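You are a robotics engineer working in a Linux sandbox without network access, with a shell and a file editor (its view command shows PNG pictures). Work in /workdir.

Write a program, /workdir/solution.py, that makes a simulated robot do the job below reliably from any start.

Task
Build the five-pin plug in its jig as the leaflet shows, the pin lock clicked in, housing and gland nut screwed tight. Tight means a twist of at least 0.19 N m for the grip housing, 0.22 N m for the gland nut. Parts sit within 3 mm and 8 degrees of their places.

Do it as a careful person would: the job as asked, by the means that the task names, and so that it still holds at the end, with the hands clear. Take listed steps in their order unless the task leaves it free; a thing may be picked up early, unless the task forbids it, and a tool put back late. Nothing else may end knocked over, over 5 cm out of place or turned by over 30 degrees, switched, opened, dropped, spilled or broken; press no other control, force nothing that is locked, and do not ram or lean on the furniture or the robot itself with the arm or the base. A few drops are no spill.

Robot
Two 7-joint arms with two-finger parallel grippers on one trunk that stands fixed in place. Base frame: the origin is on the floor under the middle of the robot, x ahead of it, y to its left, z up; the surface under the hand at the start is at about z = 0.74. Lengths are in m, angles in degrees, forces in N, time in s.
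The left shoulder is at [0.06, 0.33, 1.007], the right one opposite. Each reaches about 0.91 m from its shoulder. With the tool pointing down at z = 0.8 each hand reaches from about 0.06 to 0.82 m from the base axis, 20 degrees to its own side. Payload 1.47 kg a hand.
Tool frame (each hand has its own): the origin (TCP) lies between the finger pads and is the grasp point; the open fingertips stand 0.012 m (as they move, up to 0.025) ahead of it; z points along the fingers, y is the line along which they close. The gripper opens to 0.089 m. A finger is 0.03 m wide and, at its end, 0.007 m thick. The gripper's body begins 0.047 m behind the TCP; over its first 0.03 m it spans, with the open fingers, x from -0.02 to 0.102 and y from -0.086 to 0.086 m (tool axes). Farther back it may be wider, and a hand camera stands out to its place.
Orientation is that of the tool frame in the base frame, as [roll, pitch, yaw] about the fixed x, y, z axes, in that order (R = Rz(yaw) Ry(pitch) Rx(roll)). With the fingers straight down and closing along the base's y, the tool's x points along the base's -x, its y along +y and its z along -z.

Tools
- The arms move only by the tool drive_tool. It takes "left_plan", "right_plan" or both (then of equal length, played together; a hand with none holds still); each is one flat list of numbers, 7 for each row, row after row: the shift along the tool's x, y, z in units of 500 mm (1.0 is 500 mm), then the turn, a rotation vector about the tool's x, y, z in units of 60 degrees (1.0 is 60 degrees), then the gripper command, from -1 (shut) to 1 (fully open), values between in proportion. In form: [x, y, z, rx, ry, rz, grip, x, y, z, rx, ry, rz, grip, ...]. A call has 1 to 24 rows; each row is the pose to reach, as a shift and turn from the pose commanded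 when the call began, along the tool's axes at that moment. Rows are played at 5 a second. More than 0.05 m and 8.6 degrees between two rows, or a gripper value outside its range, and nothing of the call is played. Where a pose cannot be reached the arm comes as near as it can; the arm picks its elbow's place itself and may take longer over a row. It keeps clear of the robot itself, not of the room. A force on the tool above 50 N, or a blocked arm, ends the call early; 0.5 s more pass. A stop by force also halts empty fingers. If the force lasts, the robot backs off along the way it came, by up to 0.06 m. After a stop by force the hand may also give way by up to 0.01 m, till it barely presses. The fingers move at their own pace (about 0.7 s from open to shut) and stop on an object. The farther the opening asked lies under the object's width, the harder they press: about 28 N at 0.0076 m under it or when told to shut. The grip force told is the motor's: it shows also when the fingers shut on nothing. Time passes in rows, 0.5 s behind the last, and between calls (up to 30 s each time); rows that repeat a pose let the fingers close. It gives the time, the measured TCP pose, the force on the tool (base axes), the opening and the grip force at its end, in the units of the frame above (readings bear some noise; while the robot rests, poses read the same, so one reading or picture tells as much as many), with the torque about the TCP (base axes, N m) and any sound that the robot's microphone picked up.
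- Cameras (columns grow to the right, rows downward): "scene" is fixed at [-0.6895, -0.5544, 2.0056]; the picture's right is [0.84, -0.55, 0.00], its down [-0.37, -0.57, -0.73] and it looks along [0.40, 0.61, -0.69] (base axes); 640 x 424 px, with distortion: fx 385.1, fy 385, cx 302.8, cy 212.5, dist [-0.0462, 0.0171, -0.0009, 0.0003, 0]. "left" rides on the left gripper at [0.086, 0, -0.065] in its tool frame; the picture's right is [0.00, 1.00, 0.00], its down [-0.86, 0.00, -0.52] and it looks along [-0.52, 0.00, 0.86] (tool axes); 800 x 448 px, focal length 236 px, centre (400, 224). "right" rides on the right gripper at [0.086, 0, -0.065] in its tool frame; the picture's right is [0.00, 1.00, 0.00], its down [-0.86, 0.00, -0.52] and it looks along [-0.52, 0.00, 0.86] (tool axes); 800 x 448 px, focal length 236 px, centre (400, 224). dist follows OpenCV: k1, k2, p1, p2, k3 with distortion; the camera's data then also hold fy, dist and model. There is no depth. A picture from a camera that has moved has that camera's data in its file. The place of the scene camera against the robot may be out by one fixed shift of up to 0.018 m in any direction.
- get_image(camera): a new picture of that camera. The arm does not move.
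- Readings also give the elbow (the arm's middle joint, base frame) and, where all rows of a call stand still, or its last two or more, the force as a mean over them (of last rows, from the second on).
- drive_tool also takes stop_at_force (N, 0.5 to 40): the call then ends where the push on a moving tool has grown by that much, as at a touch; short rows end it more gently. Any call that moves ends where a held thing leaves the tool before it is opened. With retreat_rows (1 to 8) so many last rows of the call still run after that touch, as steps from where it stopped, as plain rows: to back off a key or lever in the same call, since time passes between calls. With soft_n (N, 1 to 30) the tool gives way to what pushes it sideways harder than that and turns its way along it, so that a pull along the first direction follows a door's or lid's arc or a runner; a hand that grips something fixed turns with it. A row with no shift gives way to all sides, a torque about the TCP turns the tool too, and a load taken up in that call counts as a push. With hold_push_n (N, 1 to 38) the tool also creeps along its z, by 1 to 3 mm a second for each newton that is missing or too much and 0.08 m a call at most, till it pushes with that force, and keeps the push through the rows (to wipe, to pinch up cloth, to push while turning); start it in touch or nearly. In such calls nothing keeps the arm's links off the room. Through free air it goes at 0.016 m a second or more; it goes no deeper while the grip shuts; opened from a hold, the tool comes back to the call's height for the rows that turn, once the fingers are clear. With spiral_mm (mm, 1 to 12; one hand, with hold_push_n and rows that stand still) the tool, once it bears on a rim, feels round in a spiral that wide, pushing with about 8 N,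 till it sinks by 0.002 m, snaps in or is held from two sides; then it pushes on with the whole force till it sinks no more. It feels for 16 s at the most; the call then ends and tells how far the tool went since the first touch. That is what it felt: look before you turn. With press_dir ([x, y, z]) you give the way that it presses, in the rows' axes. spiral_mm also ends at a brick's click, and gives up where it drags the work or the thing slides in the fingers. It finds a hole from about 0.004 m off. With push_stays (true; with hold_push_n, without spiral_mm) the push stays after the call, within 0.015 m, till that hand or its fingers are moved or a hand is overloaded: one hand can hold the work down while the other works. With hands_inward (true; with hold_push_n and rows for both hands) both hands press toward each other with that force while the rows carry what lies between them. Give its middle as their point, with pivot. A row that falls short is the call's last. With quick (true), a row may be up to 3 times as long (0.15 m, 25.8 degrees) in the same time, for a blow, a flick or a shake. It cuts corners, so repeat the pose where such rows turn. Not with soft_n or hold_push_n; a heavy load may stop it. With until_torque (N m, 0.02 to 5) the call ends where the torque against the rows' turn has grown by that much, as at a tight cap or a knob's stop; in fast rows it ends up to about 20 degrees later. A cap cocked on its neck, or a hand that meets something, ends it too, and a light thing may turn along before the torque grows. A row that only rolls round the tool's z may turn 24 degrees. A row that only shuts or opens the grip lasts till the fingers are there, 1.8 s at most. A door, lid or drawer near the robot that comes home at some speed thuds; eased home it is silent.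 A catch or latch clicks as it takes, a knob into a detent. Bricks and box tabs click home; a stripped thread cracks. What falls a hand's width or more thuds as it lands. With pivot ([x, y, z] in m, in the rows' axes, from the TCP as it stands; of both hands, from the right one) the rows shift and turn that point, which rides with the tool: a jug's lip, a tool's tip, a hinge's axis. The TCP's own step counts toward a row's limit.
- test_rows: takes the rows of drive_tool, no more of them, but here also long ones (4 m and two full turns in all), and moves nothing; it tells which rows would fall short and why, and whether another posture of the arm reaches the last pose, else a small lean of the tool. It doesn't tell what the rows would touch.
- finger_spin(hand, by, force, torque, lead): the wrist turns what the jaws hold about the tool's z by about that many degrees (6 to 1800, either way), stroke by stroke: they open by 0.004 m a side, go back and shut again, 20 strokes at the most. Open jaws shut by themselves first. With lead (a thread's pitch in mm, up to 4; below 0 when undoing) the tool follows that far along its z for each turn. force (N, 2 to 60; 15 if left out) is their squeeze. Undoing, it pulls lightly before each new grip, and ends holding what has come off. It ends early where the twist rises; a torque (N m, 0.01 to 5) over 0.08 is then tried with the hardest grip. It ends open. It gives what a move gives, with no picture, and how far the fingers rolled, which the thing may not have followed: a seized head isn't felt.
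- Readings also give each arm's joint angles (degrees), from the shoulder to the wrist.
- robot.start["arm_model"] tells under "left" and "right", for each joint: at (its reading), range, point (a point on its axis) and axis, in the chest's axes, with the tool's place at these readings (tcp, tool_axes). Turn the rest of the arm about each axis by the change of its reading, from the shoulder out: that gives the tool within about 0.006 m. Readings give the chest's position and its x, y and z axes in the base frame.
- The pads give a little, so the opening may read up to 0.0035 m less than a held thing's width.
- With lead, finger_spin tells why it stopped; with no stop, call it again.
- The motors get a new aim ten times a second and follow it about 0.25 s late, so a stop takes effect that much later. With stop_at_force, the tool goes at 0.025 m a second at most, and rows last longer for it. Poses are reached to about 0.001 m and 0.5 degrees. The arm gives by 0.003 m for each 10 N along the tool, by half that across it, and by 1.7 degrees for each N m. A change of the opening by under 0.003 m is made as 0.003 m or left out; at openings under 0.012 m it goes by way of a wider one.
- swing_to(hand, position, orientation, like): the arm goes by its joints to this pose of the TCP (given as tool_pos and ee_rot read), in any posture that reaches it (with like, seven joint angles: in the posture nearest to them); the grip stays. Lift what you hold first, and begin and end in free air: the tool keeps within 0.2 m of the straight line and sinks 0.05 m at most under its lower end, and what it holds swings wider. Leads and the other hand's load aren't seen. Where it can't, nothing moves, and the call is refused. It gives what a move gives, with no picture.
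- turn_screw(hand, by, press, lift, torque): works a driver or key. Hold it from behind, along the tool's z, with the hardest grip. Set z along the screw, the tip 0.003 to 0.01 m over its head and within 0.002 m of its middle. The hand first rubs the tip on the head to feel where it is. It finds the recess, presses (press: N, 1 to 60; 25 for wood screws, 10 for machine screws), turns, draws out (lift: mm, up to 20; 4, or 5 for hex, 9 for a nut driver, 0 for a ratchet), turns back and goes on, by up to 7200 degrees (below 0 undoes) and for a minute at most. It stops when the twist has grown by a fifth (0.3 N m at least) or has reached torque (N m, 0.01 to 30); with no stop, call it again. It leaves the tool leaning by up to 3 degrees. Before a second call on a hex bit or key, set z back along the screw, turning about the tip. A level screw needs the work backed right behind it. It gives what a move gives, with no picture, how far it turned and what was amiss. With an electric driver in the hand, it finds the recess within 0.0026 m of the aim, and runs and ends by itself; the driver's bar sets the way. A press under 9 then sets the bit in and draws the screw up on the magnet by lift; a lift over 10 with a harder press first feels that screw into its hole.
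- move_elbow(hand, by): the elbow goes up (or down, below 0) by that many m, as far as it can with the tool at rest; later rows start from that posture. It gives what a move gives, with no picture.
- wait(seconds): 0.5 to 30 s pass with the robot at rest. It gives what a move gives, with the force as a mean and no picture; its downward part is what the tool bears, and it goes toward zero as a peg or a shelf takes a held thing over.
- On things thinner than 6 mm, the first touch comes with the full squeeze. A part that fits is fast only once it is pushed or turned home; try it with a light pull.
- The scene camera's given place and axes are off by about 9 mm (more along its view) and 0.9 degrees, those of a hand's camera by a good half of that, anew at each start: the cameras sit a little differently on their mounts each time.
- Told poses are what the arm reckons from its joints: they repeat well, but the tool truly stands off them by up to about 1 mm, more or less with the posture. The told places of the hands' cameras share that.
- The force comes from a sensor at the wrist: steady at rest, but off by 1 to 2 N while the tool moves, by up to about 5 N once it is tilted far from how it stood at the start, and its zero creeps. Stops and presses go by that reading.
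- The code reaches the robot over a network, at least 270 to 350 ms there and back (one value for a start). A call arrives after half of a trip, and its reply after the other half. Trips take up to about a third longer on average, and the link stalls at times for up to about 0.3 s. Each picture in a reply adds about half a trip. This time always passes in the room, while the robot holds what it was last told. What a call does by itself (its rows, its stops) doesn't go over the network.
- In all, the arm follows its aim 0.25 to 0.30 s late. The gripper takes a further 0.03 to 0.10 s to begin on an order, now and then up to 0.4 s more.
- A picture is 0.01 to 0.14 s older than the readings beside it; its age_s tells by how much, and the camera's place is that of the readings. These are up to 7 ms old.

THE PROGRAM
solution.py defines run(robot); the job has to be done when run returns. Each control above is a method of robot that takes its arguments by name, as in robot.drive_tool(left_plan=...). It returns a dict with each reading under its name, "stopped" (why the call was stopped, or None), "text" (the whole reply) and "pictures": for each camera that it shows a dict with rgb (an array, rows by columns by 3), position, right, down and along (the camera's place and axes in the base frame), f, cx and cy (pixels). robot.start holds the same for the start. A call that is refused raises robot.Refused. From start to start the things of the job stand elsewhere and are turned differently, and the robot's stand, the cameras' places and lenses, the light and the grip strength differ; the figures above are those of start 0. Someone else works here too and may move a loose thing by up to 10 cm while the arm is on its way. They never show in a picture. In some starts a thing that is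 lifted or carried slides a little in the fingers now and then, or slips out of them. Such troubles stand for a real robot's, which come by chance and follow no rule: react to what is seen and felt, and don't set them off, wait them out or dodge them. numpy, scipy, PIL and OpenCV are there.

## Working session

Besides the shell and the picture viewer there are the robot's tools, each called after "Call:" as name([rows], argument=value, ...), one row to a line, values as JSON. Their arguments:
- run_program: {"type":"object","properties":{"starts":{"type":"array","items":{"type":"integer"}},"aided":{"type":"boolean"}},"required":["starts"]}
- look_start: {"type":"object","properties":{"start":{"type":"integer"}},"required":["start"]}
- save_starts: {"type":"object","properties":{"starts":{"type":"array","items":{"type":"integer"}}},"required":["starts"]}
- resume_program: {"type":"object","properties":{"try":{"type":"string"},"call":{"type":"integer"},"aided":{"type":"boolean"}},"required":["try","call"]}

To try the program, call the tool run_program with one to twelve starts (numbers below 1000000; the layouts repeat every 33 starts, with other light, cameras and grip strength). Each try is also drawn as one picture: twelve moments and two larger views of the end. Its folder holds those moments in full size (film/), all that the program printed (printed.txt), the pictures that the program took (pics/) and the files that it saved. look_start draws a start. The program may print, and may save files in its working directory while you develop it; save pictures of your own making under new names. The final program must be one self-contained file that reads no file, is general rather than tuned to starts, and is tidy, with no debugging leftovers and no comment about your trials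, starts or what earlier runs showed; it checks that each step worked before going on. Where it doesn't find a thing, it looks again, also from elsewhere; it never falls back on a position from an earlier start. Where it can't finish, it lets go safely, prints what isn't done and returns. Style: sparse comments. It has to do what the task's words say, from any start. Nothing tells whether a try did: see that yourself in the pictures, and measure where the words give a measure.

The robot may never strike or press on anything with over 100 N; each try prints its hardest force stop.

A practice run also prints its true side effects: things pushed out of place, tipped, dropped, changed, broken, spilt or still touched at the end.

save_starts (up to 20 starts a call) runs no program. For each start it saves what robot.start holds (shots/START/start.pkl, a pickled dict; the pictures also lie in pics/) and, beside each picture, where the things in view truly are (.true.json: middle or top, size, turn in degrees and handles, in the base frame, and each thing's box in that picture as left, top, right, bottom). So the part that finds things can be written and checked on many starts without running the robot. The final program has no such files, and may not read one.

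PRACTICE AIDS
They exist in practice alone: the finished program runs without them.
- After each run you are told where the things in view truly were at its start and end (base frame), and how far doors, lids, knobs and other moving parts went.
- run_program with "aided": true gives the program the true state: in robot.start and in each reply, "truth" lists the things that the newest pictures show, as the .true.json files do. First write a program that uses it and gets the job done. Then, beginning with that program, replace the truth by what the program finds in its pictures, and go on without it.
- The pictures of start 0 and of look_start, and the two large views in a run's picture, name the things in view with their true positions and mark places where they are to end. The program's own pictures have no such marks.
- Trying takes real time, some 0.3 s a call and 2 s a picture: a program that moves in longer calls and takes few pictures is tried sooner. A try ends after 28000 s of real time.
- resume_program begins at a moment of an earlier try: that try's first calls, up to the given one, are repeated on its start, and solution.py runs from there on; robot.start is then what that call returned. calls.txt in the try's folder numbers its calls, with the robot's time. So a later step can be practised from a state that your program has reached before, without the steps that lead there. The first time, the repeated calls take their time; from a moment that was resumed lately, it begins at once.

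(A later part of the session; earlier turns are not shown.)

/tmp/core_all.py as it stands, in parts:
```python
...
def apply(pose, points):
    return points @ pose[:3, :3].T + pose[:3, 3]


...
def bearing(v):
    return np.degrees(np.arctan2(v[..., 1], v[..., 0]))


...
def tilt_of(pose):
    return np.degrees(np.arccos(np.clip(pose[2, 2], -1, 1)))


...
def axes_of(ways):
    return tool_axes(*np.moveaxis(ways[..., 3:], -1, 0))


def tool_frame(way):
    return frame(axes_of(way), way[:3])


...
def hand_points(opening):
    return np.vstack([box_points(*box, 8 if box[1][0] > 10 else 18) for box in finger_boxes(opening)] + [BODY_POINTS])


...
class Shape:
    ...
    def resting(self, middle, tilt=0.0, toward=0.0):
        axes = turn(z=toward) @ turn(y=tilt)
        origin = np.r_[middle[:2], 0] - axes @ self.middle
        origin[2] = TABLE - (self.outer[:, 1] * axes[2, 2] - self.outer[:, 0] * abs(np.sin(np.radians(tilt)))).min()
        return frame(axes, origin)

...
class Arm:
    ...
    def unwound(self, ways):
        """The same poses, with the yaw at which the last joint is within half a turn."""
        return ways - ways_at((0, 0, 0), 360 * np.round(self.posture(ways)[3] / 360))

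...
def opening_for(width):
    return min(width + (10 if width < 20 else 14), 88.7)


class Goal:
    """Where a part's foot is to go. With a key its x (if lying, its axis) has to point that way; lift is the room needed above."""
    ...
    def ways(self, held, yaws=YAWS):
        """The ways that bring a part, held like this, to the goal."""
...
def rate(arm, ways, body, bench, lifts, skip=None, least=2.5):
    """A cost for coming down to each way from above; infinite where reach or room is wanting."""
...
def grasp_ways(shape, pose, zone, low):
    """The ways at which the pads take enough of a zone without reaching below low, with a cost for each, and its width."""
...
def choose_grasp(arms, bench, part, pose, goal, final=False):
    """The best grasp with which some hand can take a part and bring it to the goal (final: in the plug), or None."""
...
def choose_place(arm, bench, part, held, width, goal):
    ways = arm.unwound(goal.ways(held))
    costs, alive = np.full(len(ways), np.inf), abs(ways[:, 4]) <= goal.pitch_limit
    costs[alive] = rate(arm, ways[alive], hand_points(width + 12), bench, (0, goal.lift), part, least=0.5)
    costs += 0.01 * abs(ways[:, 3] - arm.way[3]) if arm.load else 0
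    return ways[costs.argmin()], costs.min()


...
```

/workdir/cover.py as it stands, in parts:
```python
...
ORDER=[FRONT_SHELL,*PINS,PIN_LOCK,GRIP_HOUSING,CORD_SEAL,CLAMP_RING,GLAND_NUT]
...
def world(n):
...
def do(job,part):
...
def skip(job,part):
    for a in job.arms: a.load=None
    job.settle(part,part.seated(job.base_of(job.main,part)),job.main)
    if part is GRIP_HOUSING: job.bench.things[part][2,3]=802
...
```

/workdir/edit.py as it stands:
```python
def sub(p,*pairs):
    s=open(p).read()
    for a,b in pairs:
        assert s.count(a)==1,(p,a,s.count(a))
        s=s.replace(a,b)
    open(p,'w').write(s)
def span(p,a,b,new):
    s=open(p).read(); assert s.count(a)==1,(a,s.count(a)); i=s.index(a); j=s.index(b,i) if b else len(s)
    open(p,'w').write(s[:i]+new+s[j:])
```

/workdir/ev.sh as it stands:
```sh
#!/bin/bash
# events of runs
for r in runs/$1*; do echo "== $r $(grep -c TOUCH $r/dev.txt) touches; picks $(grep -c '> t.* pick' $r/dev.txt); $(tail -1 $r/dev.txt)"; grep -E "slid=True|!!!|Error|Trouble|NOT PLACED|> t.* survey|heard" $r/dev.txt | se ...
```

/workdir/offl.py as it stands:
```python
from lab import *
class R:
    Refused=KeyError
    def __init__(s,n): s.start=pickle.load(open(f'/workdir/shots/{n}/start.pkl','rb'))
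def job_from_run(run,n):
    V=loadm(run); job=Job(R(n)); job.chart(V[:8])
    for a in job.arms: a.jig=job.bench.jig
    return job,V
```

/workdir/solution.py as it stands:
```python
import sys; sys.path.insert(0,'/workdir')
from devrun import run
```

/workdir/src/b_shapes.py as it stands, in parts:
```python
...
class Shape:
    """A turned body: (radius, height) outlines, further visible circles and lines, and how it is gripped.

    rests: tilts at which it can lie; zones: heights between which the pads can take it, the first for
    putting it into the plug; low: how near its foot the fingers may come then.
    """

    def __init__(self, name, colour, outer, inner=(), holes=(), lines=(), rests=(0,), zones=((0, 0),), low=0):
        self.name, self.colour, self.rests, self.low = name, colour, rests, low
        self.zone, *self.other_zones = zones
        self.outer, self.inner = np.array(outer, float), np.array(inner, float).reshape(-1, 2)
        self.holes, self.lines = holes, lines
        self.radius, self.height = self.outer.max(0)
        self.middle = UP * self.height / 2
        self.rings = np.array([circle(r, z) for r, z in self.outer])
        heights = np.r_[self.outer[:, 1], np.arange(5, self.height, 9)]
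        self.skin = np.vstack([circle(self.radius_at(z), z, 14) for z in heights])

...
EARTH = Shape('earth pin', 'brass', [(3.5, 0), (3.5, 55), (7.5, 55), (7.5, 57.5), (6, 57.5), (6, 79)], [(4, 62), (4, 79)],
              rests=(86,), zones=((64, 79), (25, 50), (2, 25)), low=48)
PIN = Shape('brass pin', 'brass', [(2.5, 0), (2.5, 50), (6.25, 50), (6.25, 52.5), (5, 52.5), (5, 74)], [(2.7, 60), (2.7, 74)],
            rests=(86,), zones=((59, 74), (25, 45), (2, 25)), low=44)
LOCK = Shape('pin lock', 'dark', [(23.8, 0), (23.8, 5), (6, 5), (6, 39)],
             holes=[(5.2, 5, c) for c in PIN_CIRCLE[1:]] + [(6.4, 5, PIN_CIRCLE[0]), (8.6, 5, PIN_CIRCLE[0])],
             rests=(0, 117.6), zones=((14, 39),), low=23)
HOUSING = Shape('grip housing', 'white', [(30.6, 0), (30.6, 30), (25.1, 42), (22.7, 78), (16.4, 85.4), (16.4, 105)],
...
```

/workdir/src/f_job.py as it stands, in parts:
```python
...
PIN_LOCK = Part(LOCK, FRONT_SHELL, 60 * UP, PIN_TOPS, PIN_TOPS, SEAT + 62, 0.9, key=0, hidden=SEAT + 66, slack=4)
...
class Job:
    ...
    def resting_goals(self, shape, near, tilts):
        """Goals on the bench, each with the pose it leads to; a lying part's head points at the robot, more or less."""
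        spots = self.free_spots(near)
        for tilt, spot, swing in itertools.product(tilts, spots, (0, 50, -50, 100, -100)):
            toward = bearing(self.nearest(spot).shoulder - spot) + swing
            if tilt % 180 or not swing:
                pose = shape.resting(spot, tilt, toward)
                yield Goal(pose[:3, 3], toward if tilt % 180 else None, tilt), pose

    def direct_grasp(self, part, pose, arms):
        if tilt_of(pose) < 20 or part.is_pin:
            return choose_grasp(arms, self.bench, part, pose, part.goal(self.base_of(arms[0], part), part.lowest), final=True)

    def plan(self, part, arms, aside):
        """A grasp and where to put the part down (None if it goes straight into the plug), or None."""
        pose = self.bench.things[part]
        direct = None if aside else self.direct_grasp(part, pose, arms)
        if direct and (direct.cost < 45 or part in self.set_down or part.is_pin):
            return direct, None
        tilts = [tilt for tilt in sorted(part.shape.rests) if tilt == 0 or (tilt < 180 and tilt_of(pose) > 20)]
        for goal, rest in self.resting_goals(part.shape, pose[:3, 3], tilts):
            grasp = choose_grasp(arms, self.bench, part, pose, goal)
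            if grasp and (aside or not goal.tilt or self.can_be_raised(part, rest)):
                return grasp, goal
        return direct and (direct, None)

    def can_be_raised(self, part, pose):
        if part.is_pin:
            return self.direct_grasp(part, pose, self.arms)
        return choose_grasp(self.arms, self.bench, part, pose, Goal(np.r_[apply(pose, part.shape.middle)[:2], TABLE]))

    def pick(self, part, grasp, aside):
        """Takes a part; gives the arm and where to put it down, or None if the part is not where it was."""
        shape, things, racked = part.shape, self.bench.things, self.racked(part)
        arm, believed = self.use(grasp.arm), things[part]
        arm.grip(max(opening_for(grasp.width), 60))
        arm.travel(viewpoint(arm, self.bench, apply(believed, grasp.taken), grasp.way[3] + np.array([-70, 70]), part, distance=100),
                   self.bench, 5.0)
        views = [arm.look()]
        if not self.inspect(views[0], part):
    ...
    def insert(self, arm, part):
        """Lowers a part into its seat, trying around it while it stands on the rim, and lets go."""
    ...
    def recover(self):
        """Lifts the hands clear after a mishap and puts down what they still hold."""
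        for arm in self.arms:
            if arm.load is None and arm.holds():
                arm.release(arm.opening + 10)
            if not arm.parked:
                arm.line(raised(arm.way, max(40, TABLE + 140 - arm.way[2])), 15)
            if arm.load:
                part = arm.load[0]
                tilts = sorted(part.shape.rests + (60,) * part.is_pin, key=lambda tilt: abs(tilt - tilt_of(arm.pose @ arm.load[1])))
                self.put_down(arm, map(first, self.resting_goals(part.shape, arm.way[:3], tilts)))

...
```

```bash
cd /workdir; cat > t8.py <<'E'
from cover import *
job=world(12)
for p in ORDER[:6]: skip(job,p)
for p in LOOSE[2:]: job.bench.things.pop(p,None)
for d in (78,180,-142):
  pose=LOCK.resting([511,-146],117.6,d); job.bench.things[PIN_LOCK]=pose
  print(pose[:3,3],apply(pose,39*UP))
  w,c,width=grasp_ways(LOCK,pose,LOCK.zone,2)
  goal=Goal(np.array([500,-100,740.]))
  for arm in job.arms:
    ww=arm.unwound(w); r=rate(arm,ww,hand_points(opening_for(width)),job.bench,(0,20,45),PIN_LOCK)
    for way,cc,rr in zip(ww,c,r):
      if way[5]==0 and np.isfinite(rr):
        held=np.linalg.inv(tool_frame(way))@pose
        ws=goal.ways(held)
        lowest=(axes_of(ws)[:, 2] @ BODY_POINTS.T).min(1) + ws[:, 2] - TABLE
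        print(arm.side,d,np.round(way),round(cc,1),round(rr,1),'place pitch',ws[0,4].round(),'lowest',lowest[0].round(),choose_place(arm,job.bench,PIN_LOCK,held,width,goal)[1])
  break
E
python t8.py | awk 'NR<3||NR%2==0' | head -70; cat hook.py
```

```text
[ 507.41 -162.9   763.41] [ 514.59 -129.1   745.34]
left 78 [ 513. -136.  770. -282.  -20.    0.] 2.0 0.8 place pitch 98.0 lowest -101.0 inf
left 78 [ 513. -135.  771. -282.  -25.    0.] 2.5 0.9 place pitch 93.0 lowest -92.0 inf
left 78 [ 514. -134.  771. -102.   30.    0.] 3.0 0.8 place pitch -88.0 lowest -32.0 inf
left 78 [ 514. -132.  770. -282.  -45.    0.] 4.5 1.2 place pitch 73.0 lowest -62.0 inf
left 78 [ 514. -134.  766. -102.    0.    0.] 5.6 1.2 place pitch -118.0 lowest -162.0 inf
left 78 [ 514. -133.  768. -282.   -5.    0.] 6.1 0.6 place pitch 113.0 lowest -141.0 inf
left 78 [ 514. -132.  769. -102.   10.    0.] 6.6 1.1 place pitch -108.0 lowest -119.0 inf
left 78 [ 514. -131.  770. -102.   15.    0.] 7.1 1.1 place pitch -103.0 lowest -96.0 inf
left 78 [ 514. -130.  770. -282.  -20.    0.] 7.6 0.8 place pitch 98.0 lowest -95.0 inf
left 78 [ 515. -129.  771. -102.   25.    0.] 8.1 0.9 place pitch -93.0 lowest -47.0 inf
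left 78 [ 515. -128.  771. -102.   30.    0.] 8.6 0.8 place pitch -88.0 lowest -26.0 inf
left 78 [ 515. -127.  771. -102.   35.    0.] 9.1 4.2 place pitch -83.0 lowest -18.0 inf
left 78 [ 515. -126.  770. -282.  -45.    0.] 10.1 1.2 place pitch 73.0 lowest -56.0 inf
left 78 [ 516. -124.  768. -282.  -55.    0.] 11.1 6.6 place pitch 63.0 lowest -37.0 inf
left 78 [ 515. -128.  766. -102.    0.    0.] 11.2 1.2 place pitch -118.0 lowest -156.0 inf
left 78 [ 515. -129.  768. -102.   -5.    0.] 11.7 1.3 place pitch -123.0 lowest -177.0 inf
left 78 [ 515. -127.  768. -282.   -5.    0.] 11.7 0.6 place pitch 113.0 lowest -136.0 inf
left 78 [ 515. -126.  769. -102.   10.    0.] 12.2 1.1 place pitch -108.0 lowest -114.0 inf
left 78 [ 515. -126.  769. -282.  -10.    0.] 12.2 0.7 place pitch 108.0 lowest -114.0 inf
left 78 [ 514. -131.  770. -282.   15.    0.] 12.7 0.5 place pitch 133.0 lowest -212.0 inf
left 78 [ 516. -125.  770. -102.   15.    0.] 12.7 1.0 place pitch -103.0 lowest -91.0 inf
left 78 [ 516. -124.  770. -282.  -20.    0.] 13.2 0.8 place pitch 98.0 lowest -90.0 inf
left 78 [ 517. -118.  767. -282.  -60.    0.] 20.5 13.9 place pitch 58.0 lowest -21.0 inf
right 78 [ 513. -136.  770. -282.  -20.    0.] 2.0 1.4 place pitch 98.0 lowest -101.0 inf
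right 78 [ 513. -135.  771. -282.  -25.    0.] 2.5 1.5 place pitch 93.0 lowest -92.0 inf
right 78 [ 514. -134.  771. -102.   30.    0.] 3.0 0.3 place pitch -88.0 lowest -32.0 inf
right 78 [ 514. -132.  770. -282.  -45.    0.] 4.5 1.8 place pitch 73.0 lowest -62.0 inf
right 78 [ 514. -134.  766. -102.    0.    0.] 5.6 0.6 place pitch -118.0 lowest -162.0 inf
right 78 [ 514. -133.  768. -282.   -5.    0.] 6.1 1.3 place pitch 113.0 lowest -141.0 inf
right 78 [ 514. -132.  769. -102.   10.    0.] 6.6 0.4 place pitch -108.0 lowest -119.0 inf
right 78 [ 514. -131.  770. -102.   15.    0.] 7.1 0.4 place pitch -103.0 lowest -96.0 inf
right 78 [ 514. -130.  770. -282.  -20.    0.] 7.6 1.4 place pitch 98.0 lowest -95.0 inf
right 78 [ 515. -129.  771. -102.   25.    0.] 8.1 0.3 place pitch -93.0 lowest -47.0 inf
right 78 [ 515. -128.  771. -102.   30.    0.] 8.6 0.3 place pitch -88.0 lowest -26.0 inf
right 78 [ 515. -127.  771. -102.   35.    0.] 9.1 3.8 place pitch -83.0 lowest -18.0 inf
right 78 [ 515. -126.  770. -282.  -45.    0.] 10.1 1.8 place pitch 73.0 lowest -56.0 inf
right 78 [ 516. -124.  768. -282.  -55.    0.] 11.1 7.0 place pitch 63.0 lowest -37.0 inf
right 78 [ 515. -128.  766. -102.    0.    0.] 11.2 0.6 place pitch -118.0 lowest -156.0 inf
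right 78 [ 515. -129.  768. -102.   -5.    0.] 11.7 1.5 place pitch -123.0 lowest -177.0 inf
right 78 [ 515. -127.  768. -282.   -5.    0.] 11.7 1.3 place pitch 113.0 lowest -136.0 inf
right 78 [ 515. -126.  769. -102.   10.    0.] 12.2 0.4 place pitch -108.0 lowest -114.0 inf
right 78 [ 515. -126.  769. -282.  -10.    0.] 12.2 1.4 place pitch 108.0 lowest -114.0 inf
right 78 [ 514. -131.  770. -282.   15.    0.] 12.7 4.5 place pitch 133.0 lowest -212.0 inf
right 78 [ 516. -125.  770. -102.   15.    0.] 12.7 0.4 place pitch -103.0 lowest -91.0 inf
right 78 [ 516. -124.  770. -282.  -20.    0.] 13.2 1.4 place pitch 98.0 lowest -90.0 inf
right 78 [ 517. -118.  767. -282.  -60.    0.] 20.5 13.7 place pitch 58.0 lowest -21.0 inf
import pickle, numpy as np
class Spy:
    """wraps robot: logs replies and pictures"""
    def __init__(s,robot):
        s._r=robot; s.start=robot.start; s.Refused=robot.Refused; s.last=robot.start; s.log=[]; s.tag=''; s.truth={}
    def __getattr__(s,name):
        f=getattr(s._r,name)
        def call(**kw):
            r=f(**kw)
            if 'left_tool_pos' in r: s.last=r
            if name=='get_image':
                h=kw['camera']
                s.log.append(dict(tag=s.tag,side=h,pic=r['pictures'][h],state={k:v for k,v in s.last.items() if k not in('pictures','arm_model')},truth=r.get('truth')))
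            return r
        return call
    def save(s): pickle.dump(dict(start={k:v for k,v in s.start.items() if k!='pictures'},log=s.log),open('log.pkl','wb'))
```

```bash
cd /workdir; cat > /tmp/e.py <<'E'
import sys; sys.path.insert(0,'/workdir')
from edit import *
sub('src/b_shapes.py',
("""    rests: tilts at which it can lie; zones: heights between which the pads can take it, the first for
    putting it into the plug; low: how near its foot the fingers may come then.
""","""    rests: tilts at which it can lie; leans: tilts from which it sinks to the nearest of these; zones: heights
    between which the pads can take it, the first for putting it in; low: how near its foot the fingers may come then.
"""),
("lines=(), rests=(0,), zones=((0, 0),), low=0):\n        self.name, self.colour, self.rests, self.low = name, colour, rests, low",
 "lines=(), rests=(0,), leans=(), zones=((0, 0),), low=0):\n        self.name, self.colour, self.rests, self.leans, self.low = name, colour, rests, leans, low"),
("rests=(86,), zones=((64","rests=(86,), leans=(60,), zones=((64"),
("rests=(86,), zones=((59","rests=(86,), leans=(60,), zones=((59"),
("rests=(0, 117.6), zones","rests=(0, 117.6), leans=(40,), zones"))
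sub('src/f_job.py',
("""        tilts = [tilt for tilt in sorted(part.shape.rests) if tilt == 0 or (tilt < 180 and tilt_of(pose) > 20)]
        for goal, rest in self.resting_goals(part.shape, pose[:3, 3], tilts):
            grasp = choose_grasp(arms, self.bench, part, pose, goal)
            if grasp and (aside or not goal.tilt or self.can_be_raised(part, rest)):
""","""        tilts = sorted(part.shape.rests + (() if part.is_pin else part.shape.leans))
        tilts = [tilt for tilt in tilts if tilt == 0 or (tilt < 180 and tilt_of(pose) > 20)]
        for goal, rest in self.resting_goals(part.shape, pose[:3, 3], tilts):
            grasp = choose_grasp(arms, self.bench, part, pose, goal)
            if grasp and (aside or goal.tilt < 45 or self.can_be_raised(part, rest)):
"""),
("part.shape.rests + (60,) * part.is_pin,","part.shape.rests + part.shape.leans,"))
E
python /tmp/e.py; cat > t8.py <<'E'
from cover import *
for d in (78,180,-142,0,-90):
  job=world(12)
  for p in ORDER[:6]: skip(job,p)
  pose=LOCK.resting([511,-146],117.6,d); job.bench.things[PIN_LOCK]=pose; t=time.time()
  print(d,do(job,PIN_LOCK),round(time.time()-t))
E
python t8.py; (python cover.py "range(0,33,2)" > /tmp/c0.txt &  python cover.py "range(1,33,2)" > /tmp/c1.txt; wait); sort -n /tmp/c0.txt /tmp/c1.txt | grep -v "\[\]" | cut -c1-200
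```

```text
78 (True, ['gland nutr0>0', 'l-45>40', 'r0>0', 'r0@0']) 24
180 (True, ['l35>40', 'r0>0', 'r0@0']) 13
-142 (True, ['l-50>40', 'r0>0', 'r0@0']) 15
0 (True, ['r20>40', 'l40>0', 'r0@0']) 12
-90 (True, ['r-60>40', 'r0>0', 'r0@0']) 14
2 34 ['grip housing  l-5z>99 l-65>0 l0@0']
3 44 ['grip housing  r10>99 r30R25>0 r0@0']
7 23 ['grip housing  r-45z>0 r0@0']
9 37 ['grip housing  r15R-8>99 r30R-25>0 r0@0']
12 39 ['grip housing  r0>99 r30R-25>0 r0@0']
13 36 ['grip housing  r20R-8>99 r30R-25>0 r0@0']
29 32 ['grip housing  r20R8>99 r30R-25>0 r0@0']
30 20 ['grip housing  l-45R-8z>0 r0@0']
```

```bash
cd /workdir; cat > t8.py <<'E'
from cover import *
for n in (12,9):
  job=world(n)
  for p in ORDER[:7]: skip(job,p)
  P=GRIP_HOUSING; pose=job.bench.things[P]; print(n,pose[:3,3],bearing(pose[:3,2]),'jig',job.bench.jig[:2,3],'leaf',job.bench.leaflet[:2,3])
  for goal,rest in job.resting_goals(HOUSING,pose[:3,3],[0,99.4]):
    t=time.time(); g=choose_grasp(job.arms,job.bench,P,pose,goal); t1=time.time()
    h=job.can_be_raised(P,rest) if g and goal.tilt else None
    print(np.round(goal.foot),goal.tilt,goal.key and round(goal.key),g and (g.arm.side,np.round(g.way[3:]),round(g.cost)),h and (h.arm.side,np.round(h.way[3:]),round(h.cost)),round(t1-t,1),round(time.time()-t1,1))
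E
python t8.py
```

```text
12 [ 650.27 -344.26  774.21] 23.0 jig [630.   0.] leaf [800. -20.]
[ 660. -200.  740.] 0 None None None 2.1 0.0
[ 660. -460.  740.] 0 None None None 2.1 0.0
[ 480. -340.  740.] 0 None None None 2.1 0.0
[ 711. -189.  775.] 99.4 -168 ('right', array([-337.,    0.,    0.]), 4) ('left', array([-168.,  -50.,    0.]), 17) 0.1 0.5
[ 684. -154.  775.] 99.4 -118 ('right', array([-157.,    0.,    0.]), 2) ('right', array([-118.,  -45.,    0.]), 12) 0.1 0.5
[ 701. -232.  775.] 99.4 -218 ('right', array([-157.,    0.,    0.]), 2) ('right', array([-218.,  -45.,    0.]), 13) 0.1 0.5
[ 640. -152.  775.] 99.4 -68 ('right', array([-157.,    0.,    0.]), 1) ('right', array([-68., -45.,   0.]), 12) 0.1 0.5
[ 662. -252.  775.] 99.4 -268 ('right', array([-157.,    0.,    0.]), 1) ('right', array([-268.,  -45.,    0.]), 17) 0.1 0.9
[ 711. -471.  775.] 99.4 168 ('right', array([-337.,    0.,    0.]), 4) ('right', array([-12.,  30., -25.]), 42) 0.1 1.4
[ 701. -428.  775.] 99.4 218 ('right', array([-157.,    0.,    0.]), 2) ('right', array([-142.,  -45.,    0.]), 12) 0.1 0.4
[ 684. -506.  775.] 99.4 118 ('right', array([-157.,    0.,    0.]), 2) ('right', array([-242.,  -45.,    0.]), 12) 0.1 0.4
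[ 662. -408.  775.] 99.4 268 ('right', array([-157.,    0.,    0.]), 1) ('right', array([-92., -45.,   0.]), 12) 0.1 0.4
[ 640. -508.  775.] 99.4 68 ('right', array([-157.,    0.,    0.]), 1) ('right', array([-292.,  -45.,    0.]), 12) 0.1 0.4
[ 532. -341.  775.] 99.4 179 ('right', array([-337.,    5.,    0.]), 4) ('left', array([-181.,  -55.,    0.]), 15) 0.1 0.2
[ 514. -301.  775.] 99.4 229 ('right', array([-157.,   -5.,    0.]), 3) ('right', array([-131.,  -45.,    0.]), 13) 0.1 0.5
[ 512. -380.  775.] 99.4 129 ('right', array([-157.,   -5.,    0.]), 3) ('right', array([-231.,  -45.,    0.]), 13) 0.1 0.6
[ 472. -289.  775.] 99.4 279 ('right', array([-157.,    0.,    0.]), 2) ('right', array([-81., -45.,   0.]), 12) 0.1 0.5
[ 470. -391.  775.] 99.4 79 ('right', array([-157.,    0.,    0.]), 2) ('right', array([-281.,  -45.,    0.]), 12) 0.1 0.7
9 [ 626.27 -442.27  774.21] -19.999999999999996 jig [630. -50.] leaf [820. -57.]
[ 620. -320.  740.] 0 None None None 1.9 0.0
[ 660. -260.  740.] 0 None None None 1.9 0.0
[ 460. -300.  740.] 0 None None None 1.9 0.0
[ 672. -319.  775.] 99.4 -179 ('right', array([-20.,  15.,  -8.]), 14) ('right', array([  1.,  30., -25.]), 42) 0.2 1.9
[ 653. -280.  775.] 99.4 -129 ('right', array([-200.,    0.,    0.]), 1) ('right', array([-129.,  -45.,    0.]), 12) 0.1 0.5
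[ 654. -359.  775.] 99.4 -229 ('right', array([-200.,    0.,    0.]), 1) ('right', array([-229.,  -45.,    0.]), 12) 0.1 0.5
[ 610. -269.  775.] 99.4 -79 ('right', array([-200.,    0.,    0.]), 1) ('right', array([-79., -65.,   0.]), 12) 0.1 0.5
[ 612. -371.  775.] 99.4 -279 ('right', array([-200.,    0.,    0.]), 1) ('right', array([-279.,  -50.,    0.]), 12) 0.1 0.5
[ 711. -254.  775.] 99.4 -173 ('right', array([-20.,  15.,  -8.]), 14) ('left', array([-353.,   35.,  -16.]), 35) 0.2 1.4
[ 688. -217.  775.] 99.4 -123 ('right', array([-200.,    0.,    0.]), 1) ('right', array([-123.,  -45.,    0.]), 12) 0.1 0.4
[ 698. -296.  775.] 99.4 -223 ('right', array([-200.,    0.,    0.]), 1) ('right', array([-223.,  -45.,    0.]), 12) 0.1 0.4
[ 645. -210.  775.] 99.4 -73 ('right', array([-200.,    0.,    0.]), 1) ('right', array([-73., -45.,   0.]), 12) 0.1 0.4
[ 657. -312.  775.] 99.4 -273 ('right', array([-200.,    0.,    0.]), 1) ('right', array([-273.,  -45.,    0.]), 12) 0.1 0.4
[ 512. -296.  775.] 99.4 -176 ('right', array([-20.,  15.,  -8.]), 14) ('left', array([-176.,  -45.,    0.]), 12) 0.2 0.3
[ 490. -258.  775.] 99.4 -126 ('right', array([-200.,   -5.,    0.]), 3) ('right', array([-126.,  -45.,    0.]), 14) 0.1 0.5
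[ 496. -337.  775.] 99.4 -226 ('right', array([-200.,   -5.,    0.]), 3) ('right', array([-226.,  -45.,    0.]), 14) 0.1 0.7
[ 447. -250.  775.] 99.4 -76 ('right', array([-200.,    5.,    0.]), 3) ('right', array([-76., -45.,   0.]), 12) 0.1 0.5
[ 455. -352.  775.] 99.4 -276 ('right', array([-200.,    5.,    0.]), 3) ('right', array([-276.,  -45.,    0.]), 12) 0.1 0.8
```

```bash
cd /workdir; cat > /tmp/e.py <<'E'
import sys; sys.path.insert(0,'/workdir')
from edit import *
span('src/f_job.py',"        for goal, rest in self.resting_goals(part.shape, pose[:3, 3], tilts):","    def pick(self",
'''        best = np.inf, direct and (direct, None)
        for goal, rest in self.resting_goals(part.shape, pose[:3, 3], tilts):
            grasp = choose_grasp(arms, self.bench, part, pose, goal)
            if grasp:
                after = 0 if aside or goal.tilt < 45 else self.cost_of_raising(part, rest)
                best = min(best, (after, (grasp, goal)), key=first)
                if after < 25:
                    break
        return best[1]

    def cost_of_raising(self, part, pose):
        if part.is_pin:
            return 0 if self.direct_grasp(part, pose, self.arms) else np.inf
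        grasp = choose_grasp(self.arms, self.bench, part, pose, Goal(np.r_[apply(pose, part.shape.middle)[:2], TABLE]))
        return grasp.cost if grasp else np.inf

''')
sub('src/f_job.py',
("""a lying part's head points at the robot, more or less.""","""a lying part is turned in several ways."""),
("(0, 50, -50, 100, -100)):","(70, -70, 110, -110, 0)):"))
E
python /tmp/e.py; (python cover.py "(2,3,7,9,12)" > /tmp/c0.txt &  python cover.py "(13,29,30,15,24)" > /tmp/c1.txt; wait); sort -n /tmp/c0.txt /tmp/c1.txt | cut -c1-200
```

```text
2 32 ['grip housing  r0z>99 r35>0 l0@0']
3 32 ['grip housing  r-10>99 r-50>0 r0@0']
7 18 ['grip housing  r-45z>0 r0@0']
9 27 ['grip housing  r0>99 r-45>0 r0@0']
12 29 ['grip housing  r0>99 r-60>0 l0@0']
13 30 ['grip housing  r-15>99 r-45>0 r0@0']
15 20 []
24 17 []
29 24 ['grip housing  r0>99 r-50>0 r0@0']
30 17 ['grip housing  l-45R-8z>0 r0@0']
```

```bash
cd /workdir; cp solution.py v/stub.py; cat > mk.sh <<'E'
#!/bin/bash
# mk.sh dev|final
cd /workdir
if [ "$1" = dev ]; then cp v/stub.py solution.py; else cat src/[a-z]_*.py > solution.py; fi
E
chmod +x mk.sh; ./mk.sh final; python -c "import solution"; wc solution.py
```

```text
 1442  8868 72149 solution.py
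```

Call:
run_program(starts=[45,63])

```text
start 45: the program ran to its end; ended at 1041 s after 431 calls; force stops 0; side effects: none; picture: runs/026_start45/film.png
truly, at the start (base frame, m): front shell middle [0.533, 0.228, 0.774], turned -144.0 degrees; brass pin middle [0.7, 0.27, 0.783], turned -90.0 degrees; brass pin middle [0.7, 0.24, 0.783], turned -90.0 degrees; green-banded earth pin middle [0.7, 0.21, 0.785], turned -90.0 degrees; brass pin middle [0.7, 0.18, 0.783], turned -90.0 degrees; brass pin middle [0.7, 0.15, 0.783], turned -90.0 degrees; cord seal middle [0.543, -0.248, 0.75], turned -62.0 degrees; clamp ring middle [0.583, -0.386, 0.747], turned -119.0 degrees; pin lock middle [0.47, -0.195, 0.76], turned 18.0 degrees; grip housing middle [0.698, -0.324, 0.766], turned 23.0 degrees; gland nut middle [0.56, -0.132, 0.756], turned -116.0 degrees
truly, at the end (base frame, m): front shell middle [0.628, 0.0, 0.786], turned -89.0 degrees; cord seal middle [0.63, 0.0, 0.908], turned -60.0 degrees; clamp ring middle [0.63, 0.0, 0.914], turned -116.0 degrees; grip housing middle [0.63, 0.0, 0.855], turned 73.0 degrees; gland nut middle [0.63, 0.0, 0.909], turned -128.0 degrees

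start 63: the program ran to its end; ended at 1011 s after 431 calls; force stops 0; side effects: none; picture: runs/026_start63/film.png
truly, at the start (base frame, m): front shell middle [0.588, 0.203, 0.774], turned -91.0 degrees; brass pin middle [0.75, 0.22, 0.783], turned -90.0 degrees; brass pin middle [0.75, 0.19, 0.783], turned -90.0 degrees; green-banded earth pin middle [0.75, 0.16, 0.785], turned -90.0 degrees; brass pin middle [0.75, 0.13, 0.783], turned -90.0 degrees; brass pin middle [0.75, 0.1, 0.783], turned -90.0 degrees; cord seal middle [0.576, -0.059, 0.75], turned 82.0 degrees; clamp ring middle [0.725, -0.189, 0.747], turned 33.0 degrees; pin lock middle [0.72, -0.277, 0.76], turned -176.0 degrees; grip housing middle [0.793, -0.077, 0.766], turned 98.0 degrees; gland nut middle [0.713, -0.347, 0.756], turned -101.0 degrees; scrap tray middle [0.69, -0.73, 0.755], turned -90.0 degrees
truly, at the end (base frame, m): front shell middle [0.678, -0.05, 0.786], turned -91.0 degrees; brass pin middle [0.675, -0.036, 0.797], turned -92.0 degrees; brass pin middle [0.692, -0.042, 0.797], turned -32.0 degrees; green-banded earth pin middle [0.665, -0.05, 0.794], turned -42.0 degrees; brass pin middle [0.692, -0.059, 0.797], turned -116.0 degrees; brass pin middle [0.675, -0.065, 0.797], turned -67.0 degrees; clamp ring middle [0.68, -0.05, 0.914], turned 33.0 degrees; pin lock middle [0.68, -0.05, 0.833], turned -92.0 degrees; grip housing middle [0.68, -0.05, 0.855], turned -164.0 degrees; gland nut middle [0.68, -0.05, 0.909], turned -110.0 degrees
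While putting in the brass pin: the brass pin cannot be reached
```

View /workdir/runs/026_start63/film.png

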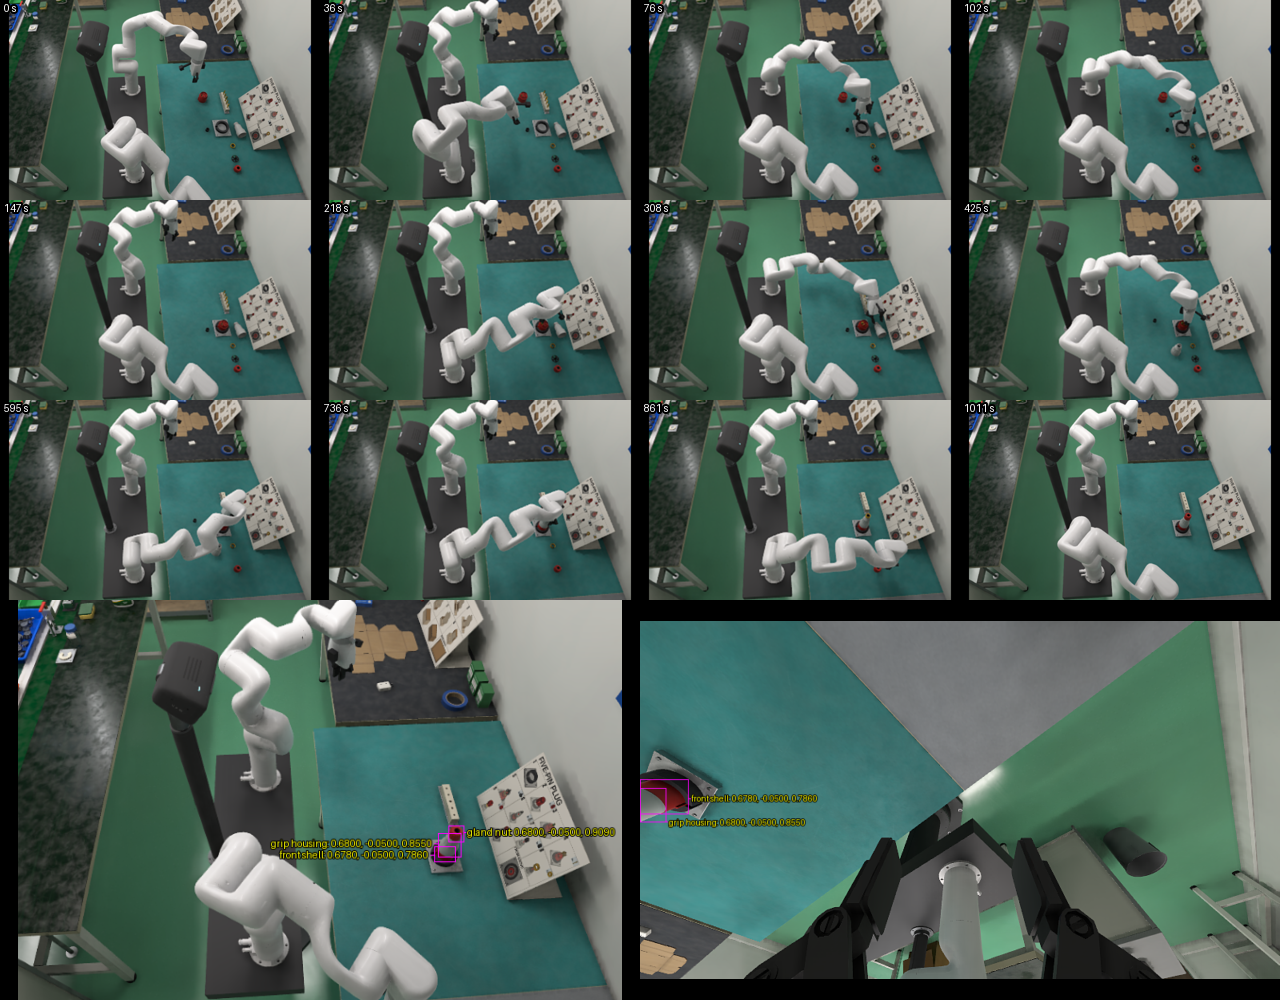

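```bash
cd /workdir; cp solution.py v/fallback2.py; ls runs/026_start63 runs/026_start63/film; ls runs/026_start63/pics | wc -l; cat runs/026_start63/printed.txt; head -5 runs/026_start63/calls.txt; du -sh runs; df -h . | tail -1
```

```text
runs/026_start63:
calls.txt
film
film.png
pics
printed.txt
solution.py

runs/026_start63/film:
00_0s.png
01_36s.png
02_76s.png
03_102s.png
04_147s.png
05_218s.png
06_308s.png
07_425s.png
08_595s.png
09_736s.png
10_861s.png
11_1011s.png
184
While putting in the brass pin: the brass pin cannot be reached
1 3.5 s swing_to
2 7.4 s swing_to
3 8.7 s drive_tool
4 11.0 s drive_tool
5 11.3 s get_image
3.3G	runs
/dev/vda        252G  4.8G   77G   6% /
```

```bash
cd /workdir; ./mk.sh dev; rm -rf runs/00* runs/01*/pics
```

```text
(no output)
```

Call:
run_program(starts=[6,15,63,24,2,7], aided=true)

```text
start 6: the program ran to its end; ended at 974 s after 421 calls; force stops 0; side effects: none; picture: runs/027_start6/film.png
truly, at the start (base frame, m): front shell middle [0.782, -0.07, 0.774], turned 119.0 degrees; brass pin middle [0.75, 0.32, 0.783], turned -90.0 degrees; brass pin middle [0.75, 0.29, 0.783], turned -90.0 degrees; green-banded earth pin middle [0.75, 0.26, 0.785], turned -90.0 degrees; brass pin middle [0.75, 0.23, 0.783], turned -90.0 degrees; brass pin middle [0.75, 0.2, 0.783], turned -90.0 degrees; cord seal middle [0.657, -0.088, 0.75], turned -31.0 degrees; clamp ring middle [0.629, -0.272, 0.747], turned -99.0 degrees; pin lock middle [0.538, -0.08, 0.76], turned 100.0 degrees; grip housing middle [0.698, -0.214, 0.766], turned 95.0 degrees; gland nut middle [0.644, 0.207, 0.756], turned 85.0 degrees
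truly, at the end (base frame, m): front shell middle [0.678, 0.05, 0.786], turned -89.0 degrees; cord seal middle [0.681, 0.05, 0.908], turned -31.0 degrees; grip housing middle [0.68, 0.05, 0.855], turned -91.0 degrees; gland nut middle [0.68, 0.05, 0.909], turned 61.0 degrees; scrap tray middle [0.69, -0.63, 0.755], turned -90.0 degrees

start 15: the program ran to its end; ended at 1001 s after 424 calls; force stops 0; side effects: none; picture: runs/027_start15/film.png
truly, at the start (base frame, m): front shell middle [0.523, 0.015, 0.774], turned -103.0 degrees; brass pin middle [0.75, 0.27, 0.783], turned -90.0 degrees; brass pin middle [0.75, 0.24, 0.783], turned -90.0 degrees; green-banded earth pin middle [0.75, 0.21, 0.785], turned -90.0 degrees; brass pin middle [0.75, 0.18, 0.783], turned -90.0 degrees; brass pin middle [0.75, 0.15, 0.783], turned -90.0 degrees; cord seal middle [0.682, 0.109, 0.75], turned -45.0 degrees; clamp ring middle [0.629, -0.091, 0.747], turned -14.0 degrees; pin lock middle [0.606, -0.242, 0.76], turned -114.0 degrees; grip housing middle [0.78, 0.047, 0.766], turned 71.0 degrees; gland nut middle [0.696, -0.348, 0.756], turned -172.0 degrees
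truly, at the end (base frame, m): front shell middle [0.678, 0.0, 0.786], turned -91.0 degrees; cord seal middle [0.681, 0.0, 0.908], turned -164.0 degrees; clamp ring middle [0.681, 0.0, 0.914], turned -46.0 degrees; grip housing middle [0.68, 0.0, 0.855], turned -104.0 degrees; gland nut middle [0.68, 0.0, 0.909], turned -166.0 degrees

start 63: the program ran to its end; ended at 988 s after 409 calls; force stops 0; side effects: none; picture: runs/027_start63/film.png
truly, at the start (base frame, m): front shell middle [0.588, 0.203, 0.774], turned -91.0 degrees; brass pin middle [0.75, 0.22, 0.783], turned -90.0 degrees; brass pin middle [0.75, 0.19, 0.783], turned -90.0 degrees; green-banded earth pin middle [0.75, 0.16, 0.785], turned -90.0 degrees; brass pin middle [0.75, 0.13, 0.783], turned -90.0 degrees; brass pin middle [0.75, 0.1, 0.783], turned -90.0 degrees; cord seal middle [0.576, -0.059, 0.75], turned 82.0 degrees; clamp ring middle [0.725, -0.189, 0.747], turned 33.0 degrees; pin lock middle [0.72, -0.277, 0.76], turned -176.0 degrees; grip housing middle [0.793, -0.077, 0.766], turned 98.0 degrees; gland nut middle [0.713, -0.347, 0.756], turned -101.0 degrees; scrap tray middle [0.69, -0.73, 0.755], turned -90.0 degrees
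truly, at the end (base frame, m): front shell middle [0.678, -0.05, 0.786], turned -91.0 degrees; green-banded earth pin middle [0.665, -0.051, 0.794], turned -40.0 degrees; brass pin middle [0.692, -0.059, 0.797], turned -113.0 degrees; brass pin middle [0.675, -0.065, 0.797], turned -66.0 degrees; cord seal middle [0.68, -0.05, 0.908], turned 146.0 degrees; pin lock middle [0.68, -0.05, 0.833], turned -90.0 degrees; grip housing middle [0.68, -0.05, 0.855], turned -153.0 degrees; gland nut middle [0.68, -0.05, 0.909], turned -110.0 degrees

start 24: the program ran to its end; ended at 961 s after 412 calls; force stops 0; side effects: none; picture: runs/027_start24/film.png
truly, at the start (base frame, m): front shell middle [0.672, 0.441, 0.774], turned -5.0 degrees; brass pin middle [0.75, 0.32, 0.783], turned -90.0 degrees; brass pin middle [0.75, 0.29, 0.783], turned -90.0 degrees; green-banded earth pin middle [0.75, 0.26, 0.785], turned -90.0 degrees; brass pin middle [0.75, 0.23, 0.783], turned -90.0 degrees; brass pin middle [0.75, 0.2, 0.783], turned -90.0 degrees; cord seal middle [0.684, -0.157, 0.75], turned 44.0 degrees; clamp ring middle [0.787, -0.155, 0.747], turned -114.0 degrees; pin lock middle [0.563, -0.094, 0.76], turned 134.0 degrees; grip housing middle [0.779, -0.053, 0.766], turned -108.0 degrees; gland nut middle [0.508, 0.025, 0.756], turned -88.0 degrees
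truly, at the end (base frame, m): front shell middle [0.678, 0.05, 0.786], turned -91.0 degrees; cord seal middle [0.68, 0.05, 0.908], turned 55.0 degrees; grip housing middle [0.68, 0.05, 0.855], turned 90.0 degrees; gland nut middle [0.68, 0.05, 0.909], turned -97.0 degrees; scrap tray middle [0.69, -0.63, 0.755], turned -90.0 degrees

start 2: the program ran to its end; ended at 922 s after 405 calls; force stops 0; side effects: none; picture: runs/027_start2/film.png
truly, at the start (base frame, m): front shell middle [0.49, 0.266, 0.774], turned 89.0 degrees; brass pin middle [0.7, 0.32, 0.783], turned -90.0 degrees; brass pin middle [0.7, 0.29, 0.783], turned -90.0 degrees; green-banded earth pin middle [0.7, 0.26, 0.785], turned -90.0 degrees; brass pin middle [0.7, 0.23, 0.783], turned -90.0 degrees; brass pin middle [0.7, 0.2, 0.783], turned -90.0 degrees; cord seal middle [0.528, 0.014, 0.75], turned 87.0 degrees; clamp ring middle [0.519, -0.122, 0.747], turned -135.0 degrees; pin lock middle [0.595, -0.211, 0.76], turned 35.0 degrees; grip housing middle [0.678, -0.062, 0.766], turned 21.0 degrees; gland nut middle [0.719, 0.08, 0.756], turned 155.0 degrees
truly, at the end (base frame, m): front shell middle [0.628, 0.05, 0.786], turned -90.0 degrees; cord seal middle [0.63, 0.05, 0.908], turned 86.0 degrees; grip housing middle [0.63, 0.05, 0.855], turned 134.0 degrees; gland nut middle [0.63, 0.05, 0.909], turned 141.0 degrees; scrap tray middle [0.64, -0.63, 0.755], turned -90.0 degrees

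start 7: the program ran to its end; ended at 1039 s after 428 calls; force stops 0; side effects: none; picture: runs/027_start7/film.png
truly, at the start (base frame, m): front shell middle [0.601, -0.158, 0.774], turned 130.0 degrees; brass pin middle [0.7, 0.27, 0.783], turned -90.0 degrees; brass pin middle [0.7, 0.24, 0.783], turned -90.0 degrees; green-banded earth pin middle [0.7, 0.21, 0.785], turned -90.0 degrees; brass pin middle [0.7, 0.18, 0.783], turned -90.0 degrees; brass pin middle [0.7, 0.15, 0.783], turned -90.0 degrees; cord seal middle [0.576, -0.407, 0.75], turned -13.0 degrees; clamp ring middle [0.756, -0.274, 0.747], turned -78.0 degrees; pin lock middle [0.538, 0.133, 0.76], turned 147.0 degrees; grip housing middle [0.733, -0.059, 0.766], turned -105.0 degrees; gland nut middle [0.752, 0.099, 0.756], turned -157.0 degrees
truly, at the end (base frame, m): front shell middle [0.628, 0.0, 0.786], turned -90.0 degrees; clamp ring middle [0.629, 0.0, 0.914], turned -48.0 degrees; grip housing middle [0.63, 0.0, 0.855], turned 110.0 degrees; gland nut middle [0.63, 0.0, 0.909], turned -161.0 degrees; scrap tray middle [0.64, -0.68, 0.755], turned -90.0 degrees
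While putting in the brass pin: the brass pin slipped out of the fingers
```

```bash
cd /workdir; ./ev.sh 027; for r in runs/027*; do echo $r; grep -E "> t.* (pick|put_down)" $r/dev.txt | grep -v "pin \[7[05]" | sed 's/.*> t[0-9.]* //' | tr -s ' ' | tr '\n' ';' | cut -c1-700; echo; done
```

```text
== runs/027_start15 12 touches; picks 12; real 462
 > t7.7 survey 
== runs/027_start2 9 touches; picks 13; real 436
 > t8.1 survey 
 > INHAND grip housing slid=True before err[0.4 0. 0.7] tt 0 after err[-0. 0.9 -2.4] tt 0 d[-3.2 -0.3 0.5] r-0.5 shares 0.38 0.58
== runs/027_start24 9 touches; picks 14; real 437
 > t7.7 survey 
== runs/027_start6 11 touches; picks 15; real 454
 > t7.7 survey 
== runs/027_start63 9 touches; picks 12; real 436
 > t7.4 survey 
 > INHAND grip housing slid=True before err[-2. -0.9 5.3] tt 0 after err[-2. 0.7 0.8] tt 0 d[3.4 1.5 2.8] r-0.3 shares 0.23 0.57
== runs/027_start7 8 touches; picks 13; real 457
 > t7.9 survey 
!!! While putting in the brass pin: the brass pin slipped out of the fingers
 > ONPLUG brass pin False NOT PLACED
 > INHAND grip housing slid=True before err[-0.4 1.7 5.3] tt 2 after err[-0. 0.8 -0.6] tt 2 d[5. 0.1 3.4] r-0.9 shares 0.26 0.54
runs/027_start15
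pick front shell [523. 15. 740.] tilt 0;pick brass pin [749. 179. 746.] tilt 0;pick pin lock [ 607. -241. 740.] tilt 0;pick grip housing [765. -3. 775.] tilt 99;put_down grip housing;pick grip housing [ 518. -118. 740.] tilt 0;pick cord seal [682. 110. 740.] tilt 0;pick clamp ring [628. -92. 740.] tilt 0;pick gland nut [ 697. -348. 740.] tilt 0;

runs/027_start2
pick front shell [489. 265. 740.] tilt 0;pick pin lock [ 597. -211. 740.] tilt 0;pick grip housing [630. -79. 775.] tilt 99;put_down grip housing;pick grip housing [424. 10. 775.] tilt 99;put_down grip housing;pick grip housing [439. 120. 740.] tilt 0;pick cord seal [529. 14. 740.] tilt 0;pick clamp ring [ 520. -122. 740.] tilt 0;pick gland nut [721. 78. 740.] tilt 0;

runs/027_start24
pick front shell [672. 442. 740.] tilt 0;pick pin lock [562. -95. 740.] tilt 0;pick pin lock [562. -95. 741.] tilt 0;pick pin lock [554. -14. 740.] tilt 0;pick grip housing [794. -4. 775.] tilt 99;put_down grip housing;pick grip housing [439. -80. 740.] tilt 0;pick cord seal [ 685. -157. 740.] tilt 0;pick clamp ring [ 787. -157. 740.] tilt 0;pick gland nut [506. 24. 740.] tilt 0;

runs/027_start6
pick front shell [780. -71. 740.] tilt 0;put_down front shell;pick front shell [520. 40. 740.] tilt 0;pick pin lock [537. -81. 740.] tilt 0;pick pin lock [539. -80. 741.] tilt 0;pick pin lock [ 472. -133. 741.] tilt 0;pick grip housing [ 703. -266. 775.] tilt 99;put_down grip housing;pick grip housing [ 440. -161. 740.] tilt 0;pick cord seal [657. -89. 740.] tilt 0;pick clamp ring [ 628. -273. 740.] tilt 0;pick gland nut [644. 207. 740.] tilt 0;

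runs/027_start63
pick front shell [589. 204. 740.] tilt 0;pick brass pin [749. 99. 746.] tilt 0;pick brass pin [749. 130. 746.] tilt 0;pick pin lock [ 719. -278. 740.] tilt 0;pick grip housing [ 797. -127. 775.] tilt 99;put_down grip housing;pick grip housing [ 620. -220. 740.] tilt 0;pick cord seal [576. -58. 740.] tilt 0;pick clamp ring [ 725. -190. 740.] tilt 0;pick gland nut [ 712. -348. 740.] tilt 0;

runs/027_start7
pick front shell [ 600. -158. 740.] tilt 0;pick pin lock [538. 133. 740.] tilt 0;pick grip housing [746. -8. 775.] tilt 99;put_down grip housing;pick grip housing [479. -0. 740.] tilt 0;pick cord seal [ 577. -408. 740.] tilt 0;pick clamp ring [ 757. -274. 740.] tilt 0;pick gland nut [753. 100. 740.] tilt 0;
```

```bash
cd /workdir; grep -E "grasp (brass|earth)|put_in|MOUNT" runs/027_start63/dev.txt | tr -s ' ' | cut -c1-150 | head -40; awk '{print $1,$2,$4}' runs/026_start63/calls.txt | awk 'NR>1{if($2-p>9)print p,$0} {p=$2}' | tr '\n' ';'
```

```text
 > MOUNT 6 [ 2.02 -0.81 -2.24] [ 0.45 -0.13 -0.21] [678.74 -49.94 739.48] 0.35
 > MOUNT 10 [ 2.22 -0.3 -2.19] [ 0.58 -0.2 -0.04] [678.76 -49.92 739.45] 0.17
 > MOUNT 6 [ 3.3 2.69 -10.38] [-0.34 0.02 0.06] [679.78 -50.02 739.68] -0.13
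 > MOUNT 10 [ 3.17 2.78 -10.45] [-0.32 0.04 -0. ] [679.71 -50.07 739.72] -0.06
 > t113.3 put_in =========== front shell
 > t166.2 put_in =========== earth pin
 grasp earth pin: ('left', array([ 750.5, 163.5, 834.2, -270. , -10. , 0. ]), np.float64(19.8), array([665., -50., 789.]), 0.0) 0.4s
 grasp earth pin: ('left', array([ 750.5, 163.5, 834.2, -270. , -10. , 0. ]), np.float64(19.8), array([665., -50., 789.]), 0.0) 0.3s
 > t226.0 put_in =========== brass pin
 grasp brass pin: ('left', array([ 748.9, 101.9, 829.2, -260. , -10. , 0. ]), np.float64(29.0), array([675., -64., 793.]), 0.0) 0.3s
 grasp brass pin: ('left', array([ 748.9, 101.9, 829.2, -260. , -10. , 0. ]), np.float64(29.0), array([675., -64., 793.]), 0.0) 0.2s
 > t292.3 put_in =========== brass pin
 grasp brass pin: ('left', array([ 746.4, 130.5, 829.2, -200. , -10. , 0. ]), np.float64(17.8), array([692., -59., 793.]), 0.0) 0.5s
 grasp brass pin: ('left', array([ 746.4, 130.5, 829.2, -200. , -10. , 0. ]), np.float64(17.8), array([692., -59., 793.]), 0.0) 0.4s
 > t355.9 put_in =========== brass pin
 grasp brass pin: ('left', array([ 750.3, 192.9, 829.2, -270. , -10. , 0. ]), np.float64(22.6), array([692., -41., 793.]), 0.0) 0.3s
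 grasp brass pin: ('left', array([ 750.3, 192.9, 829.2, -270. , -10. , 0. ]), np.float64(22.6), array([692., -41., 793.]), 0.0) 0.3s
 > t423.1 put_in =========== brass pin
 grasp brass pin: ('left', array([ 748.6, 220.2, 829.4, -190. , -5. , 0. ]), np.float64(10.3), array([675., -36., 793.]), 0.0) 0.7s
 grasp brass pin: ('left', array([ 748.6, 220.2, 829.4, -190. , -5. , 0. ]), np.float64(10.3), array([675., -36., 793.]), 0.0) 0.5s
 > t483.1 put_in =========== pin lock
 > t548.6 put_in =========== grip housing
 > t740.0 put_in =========== cord seal
 > t785.6 put_in =========== clamp ring
 > t828.0 put_in =========== gland nut
684.2 331 735.5 finger_spin;735.5 332 748.3 finger_spin;903.4 422 954.5 finger_spin;954.5 423 993.2 finger_spin;
```

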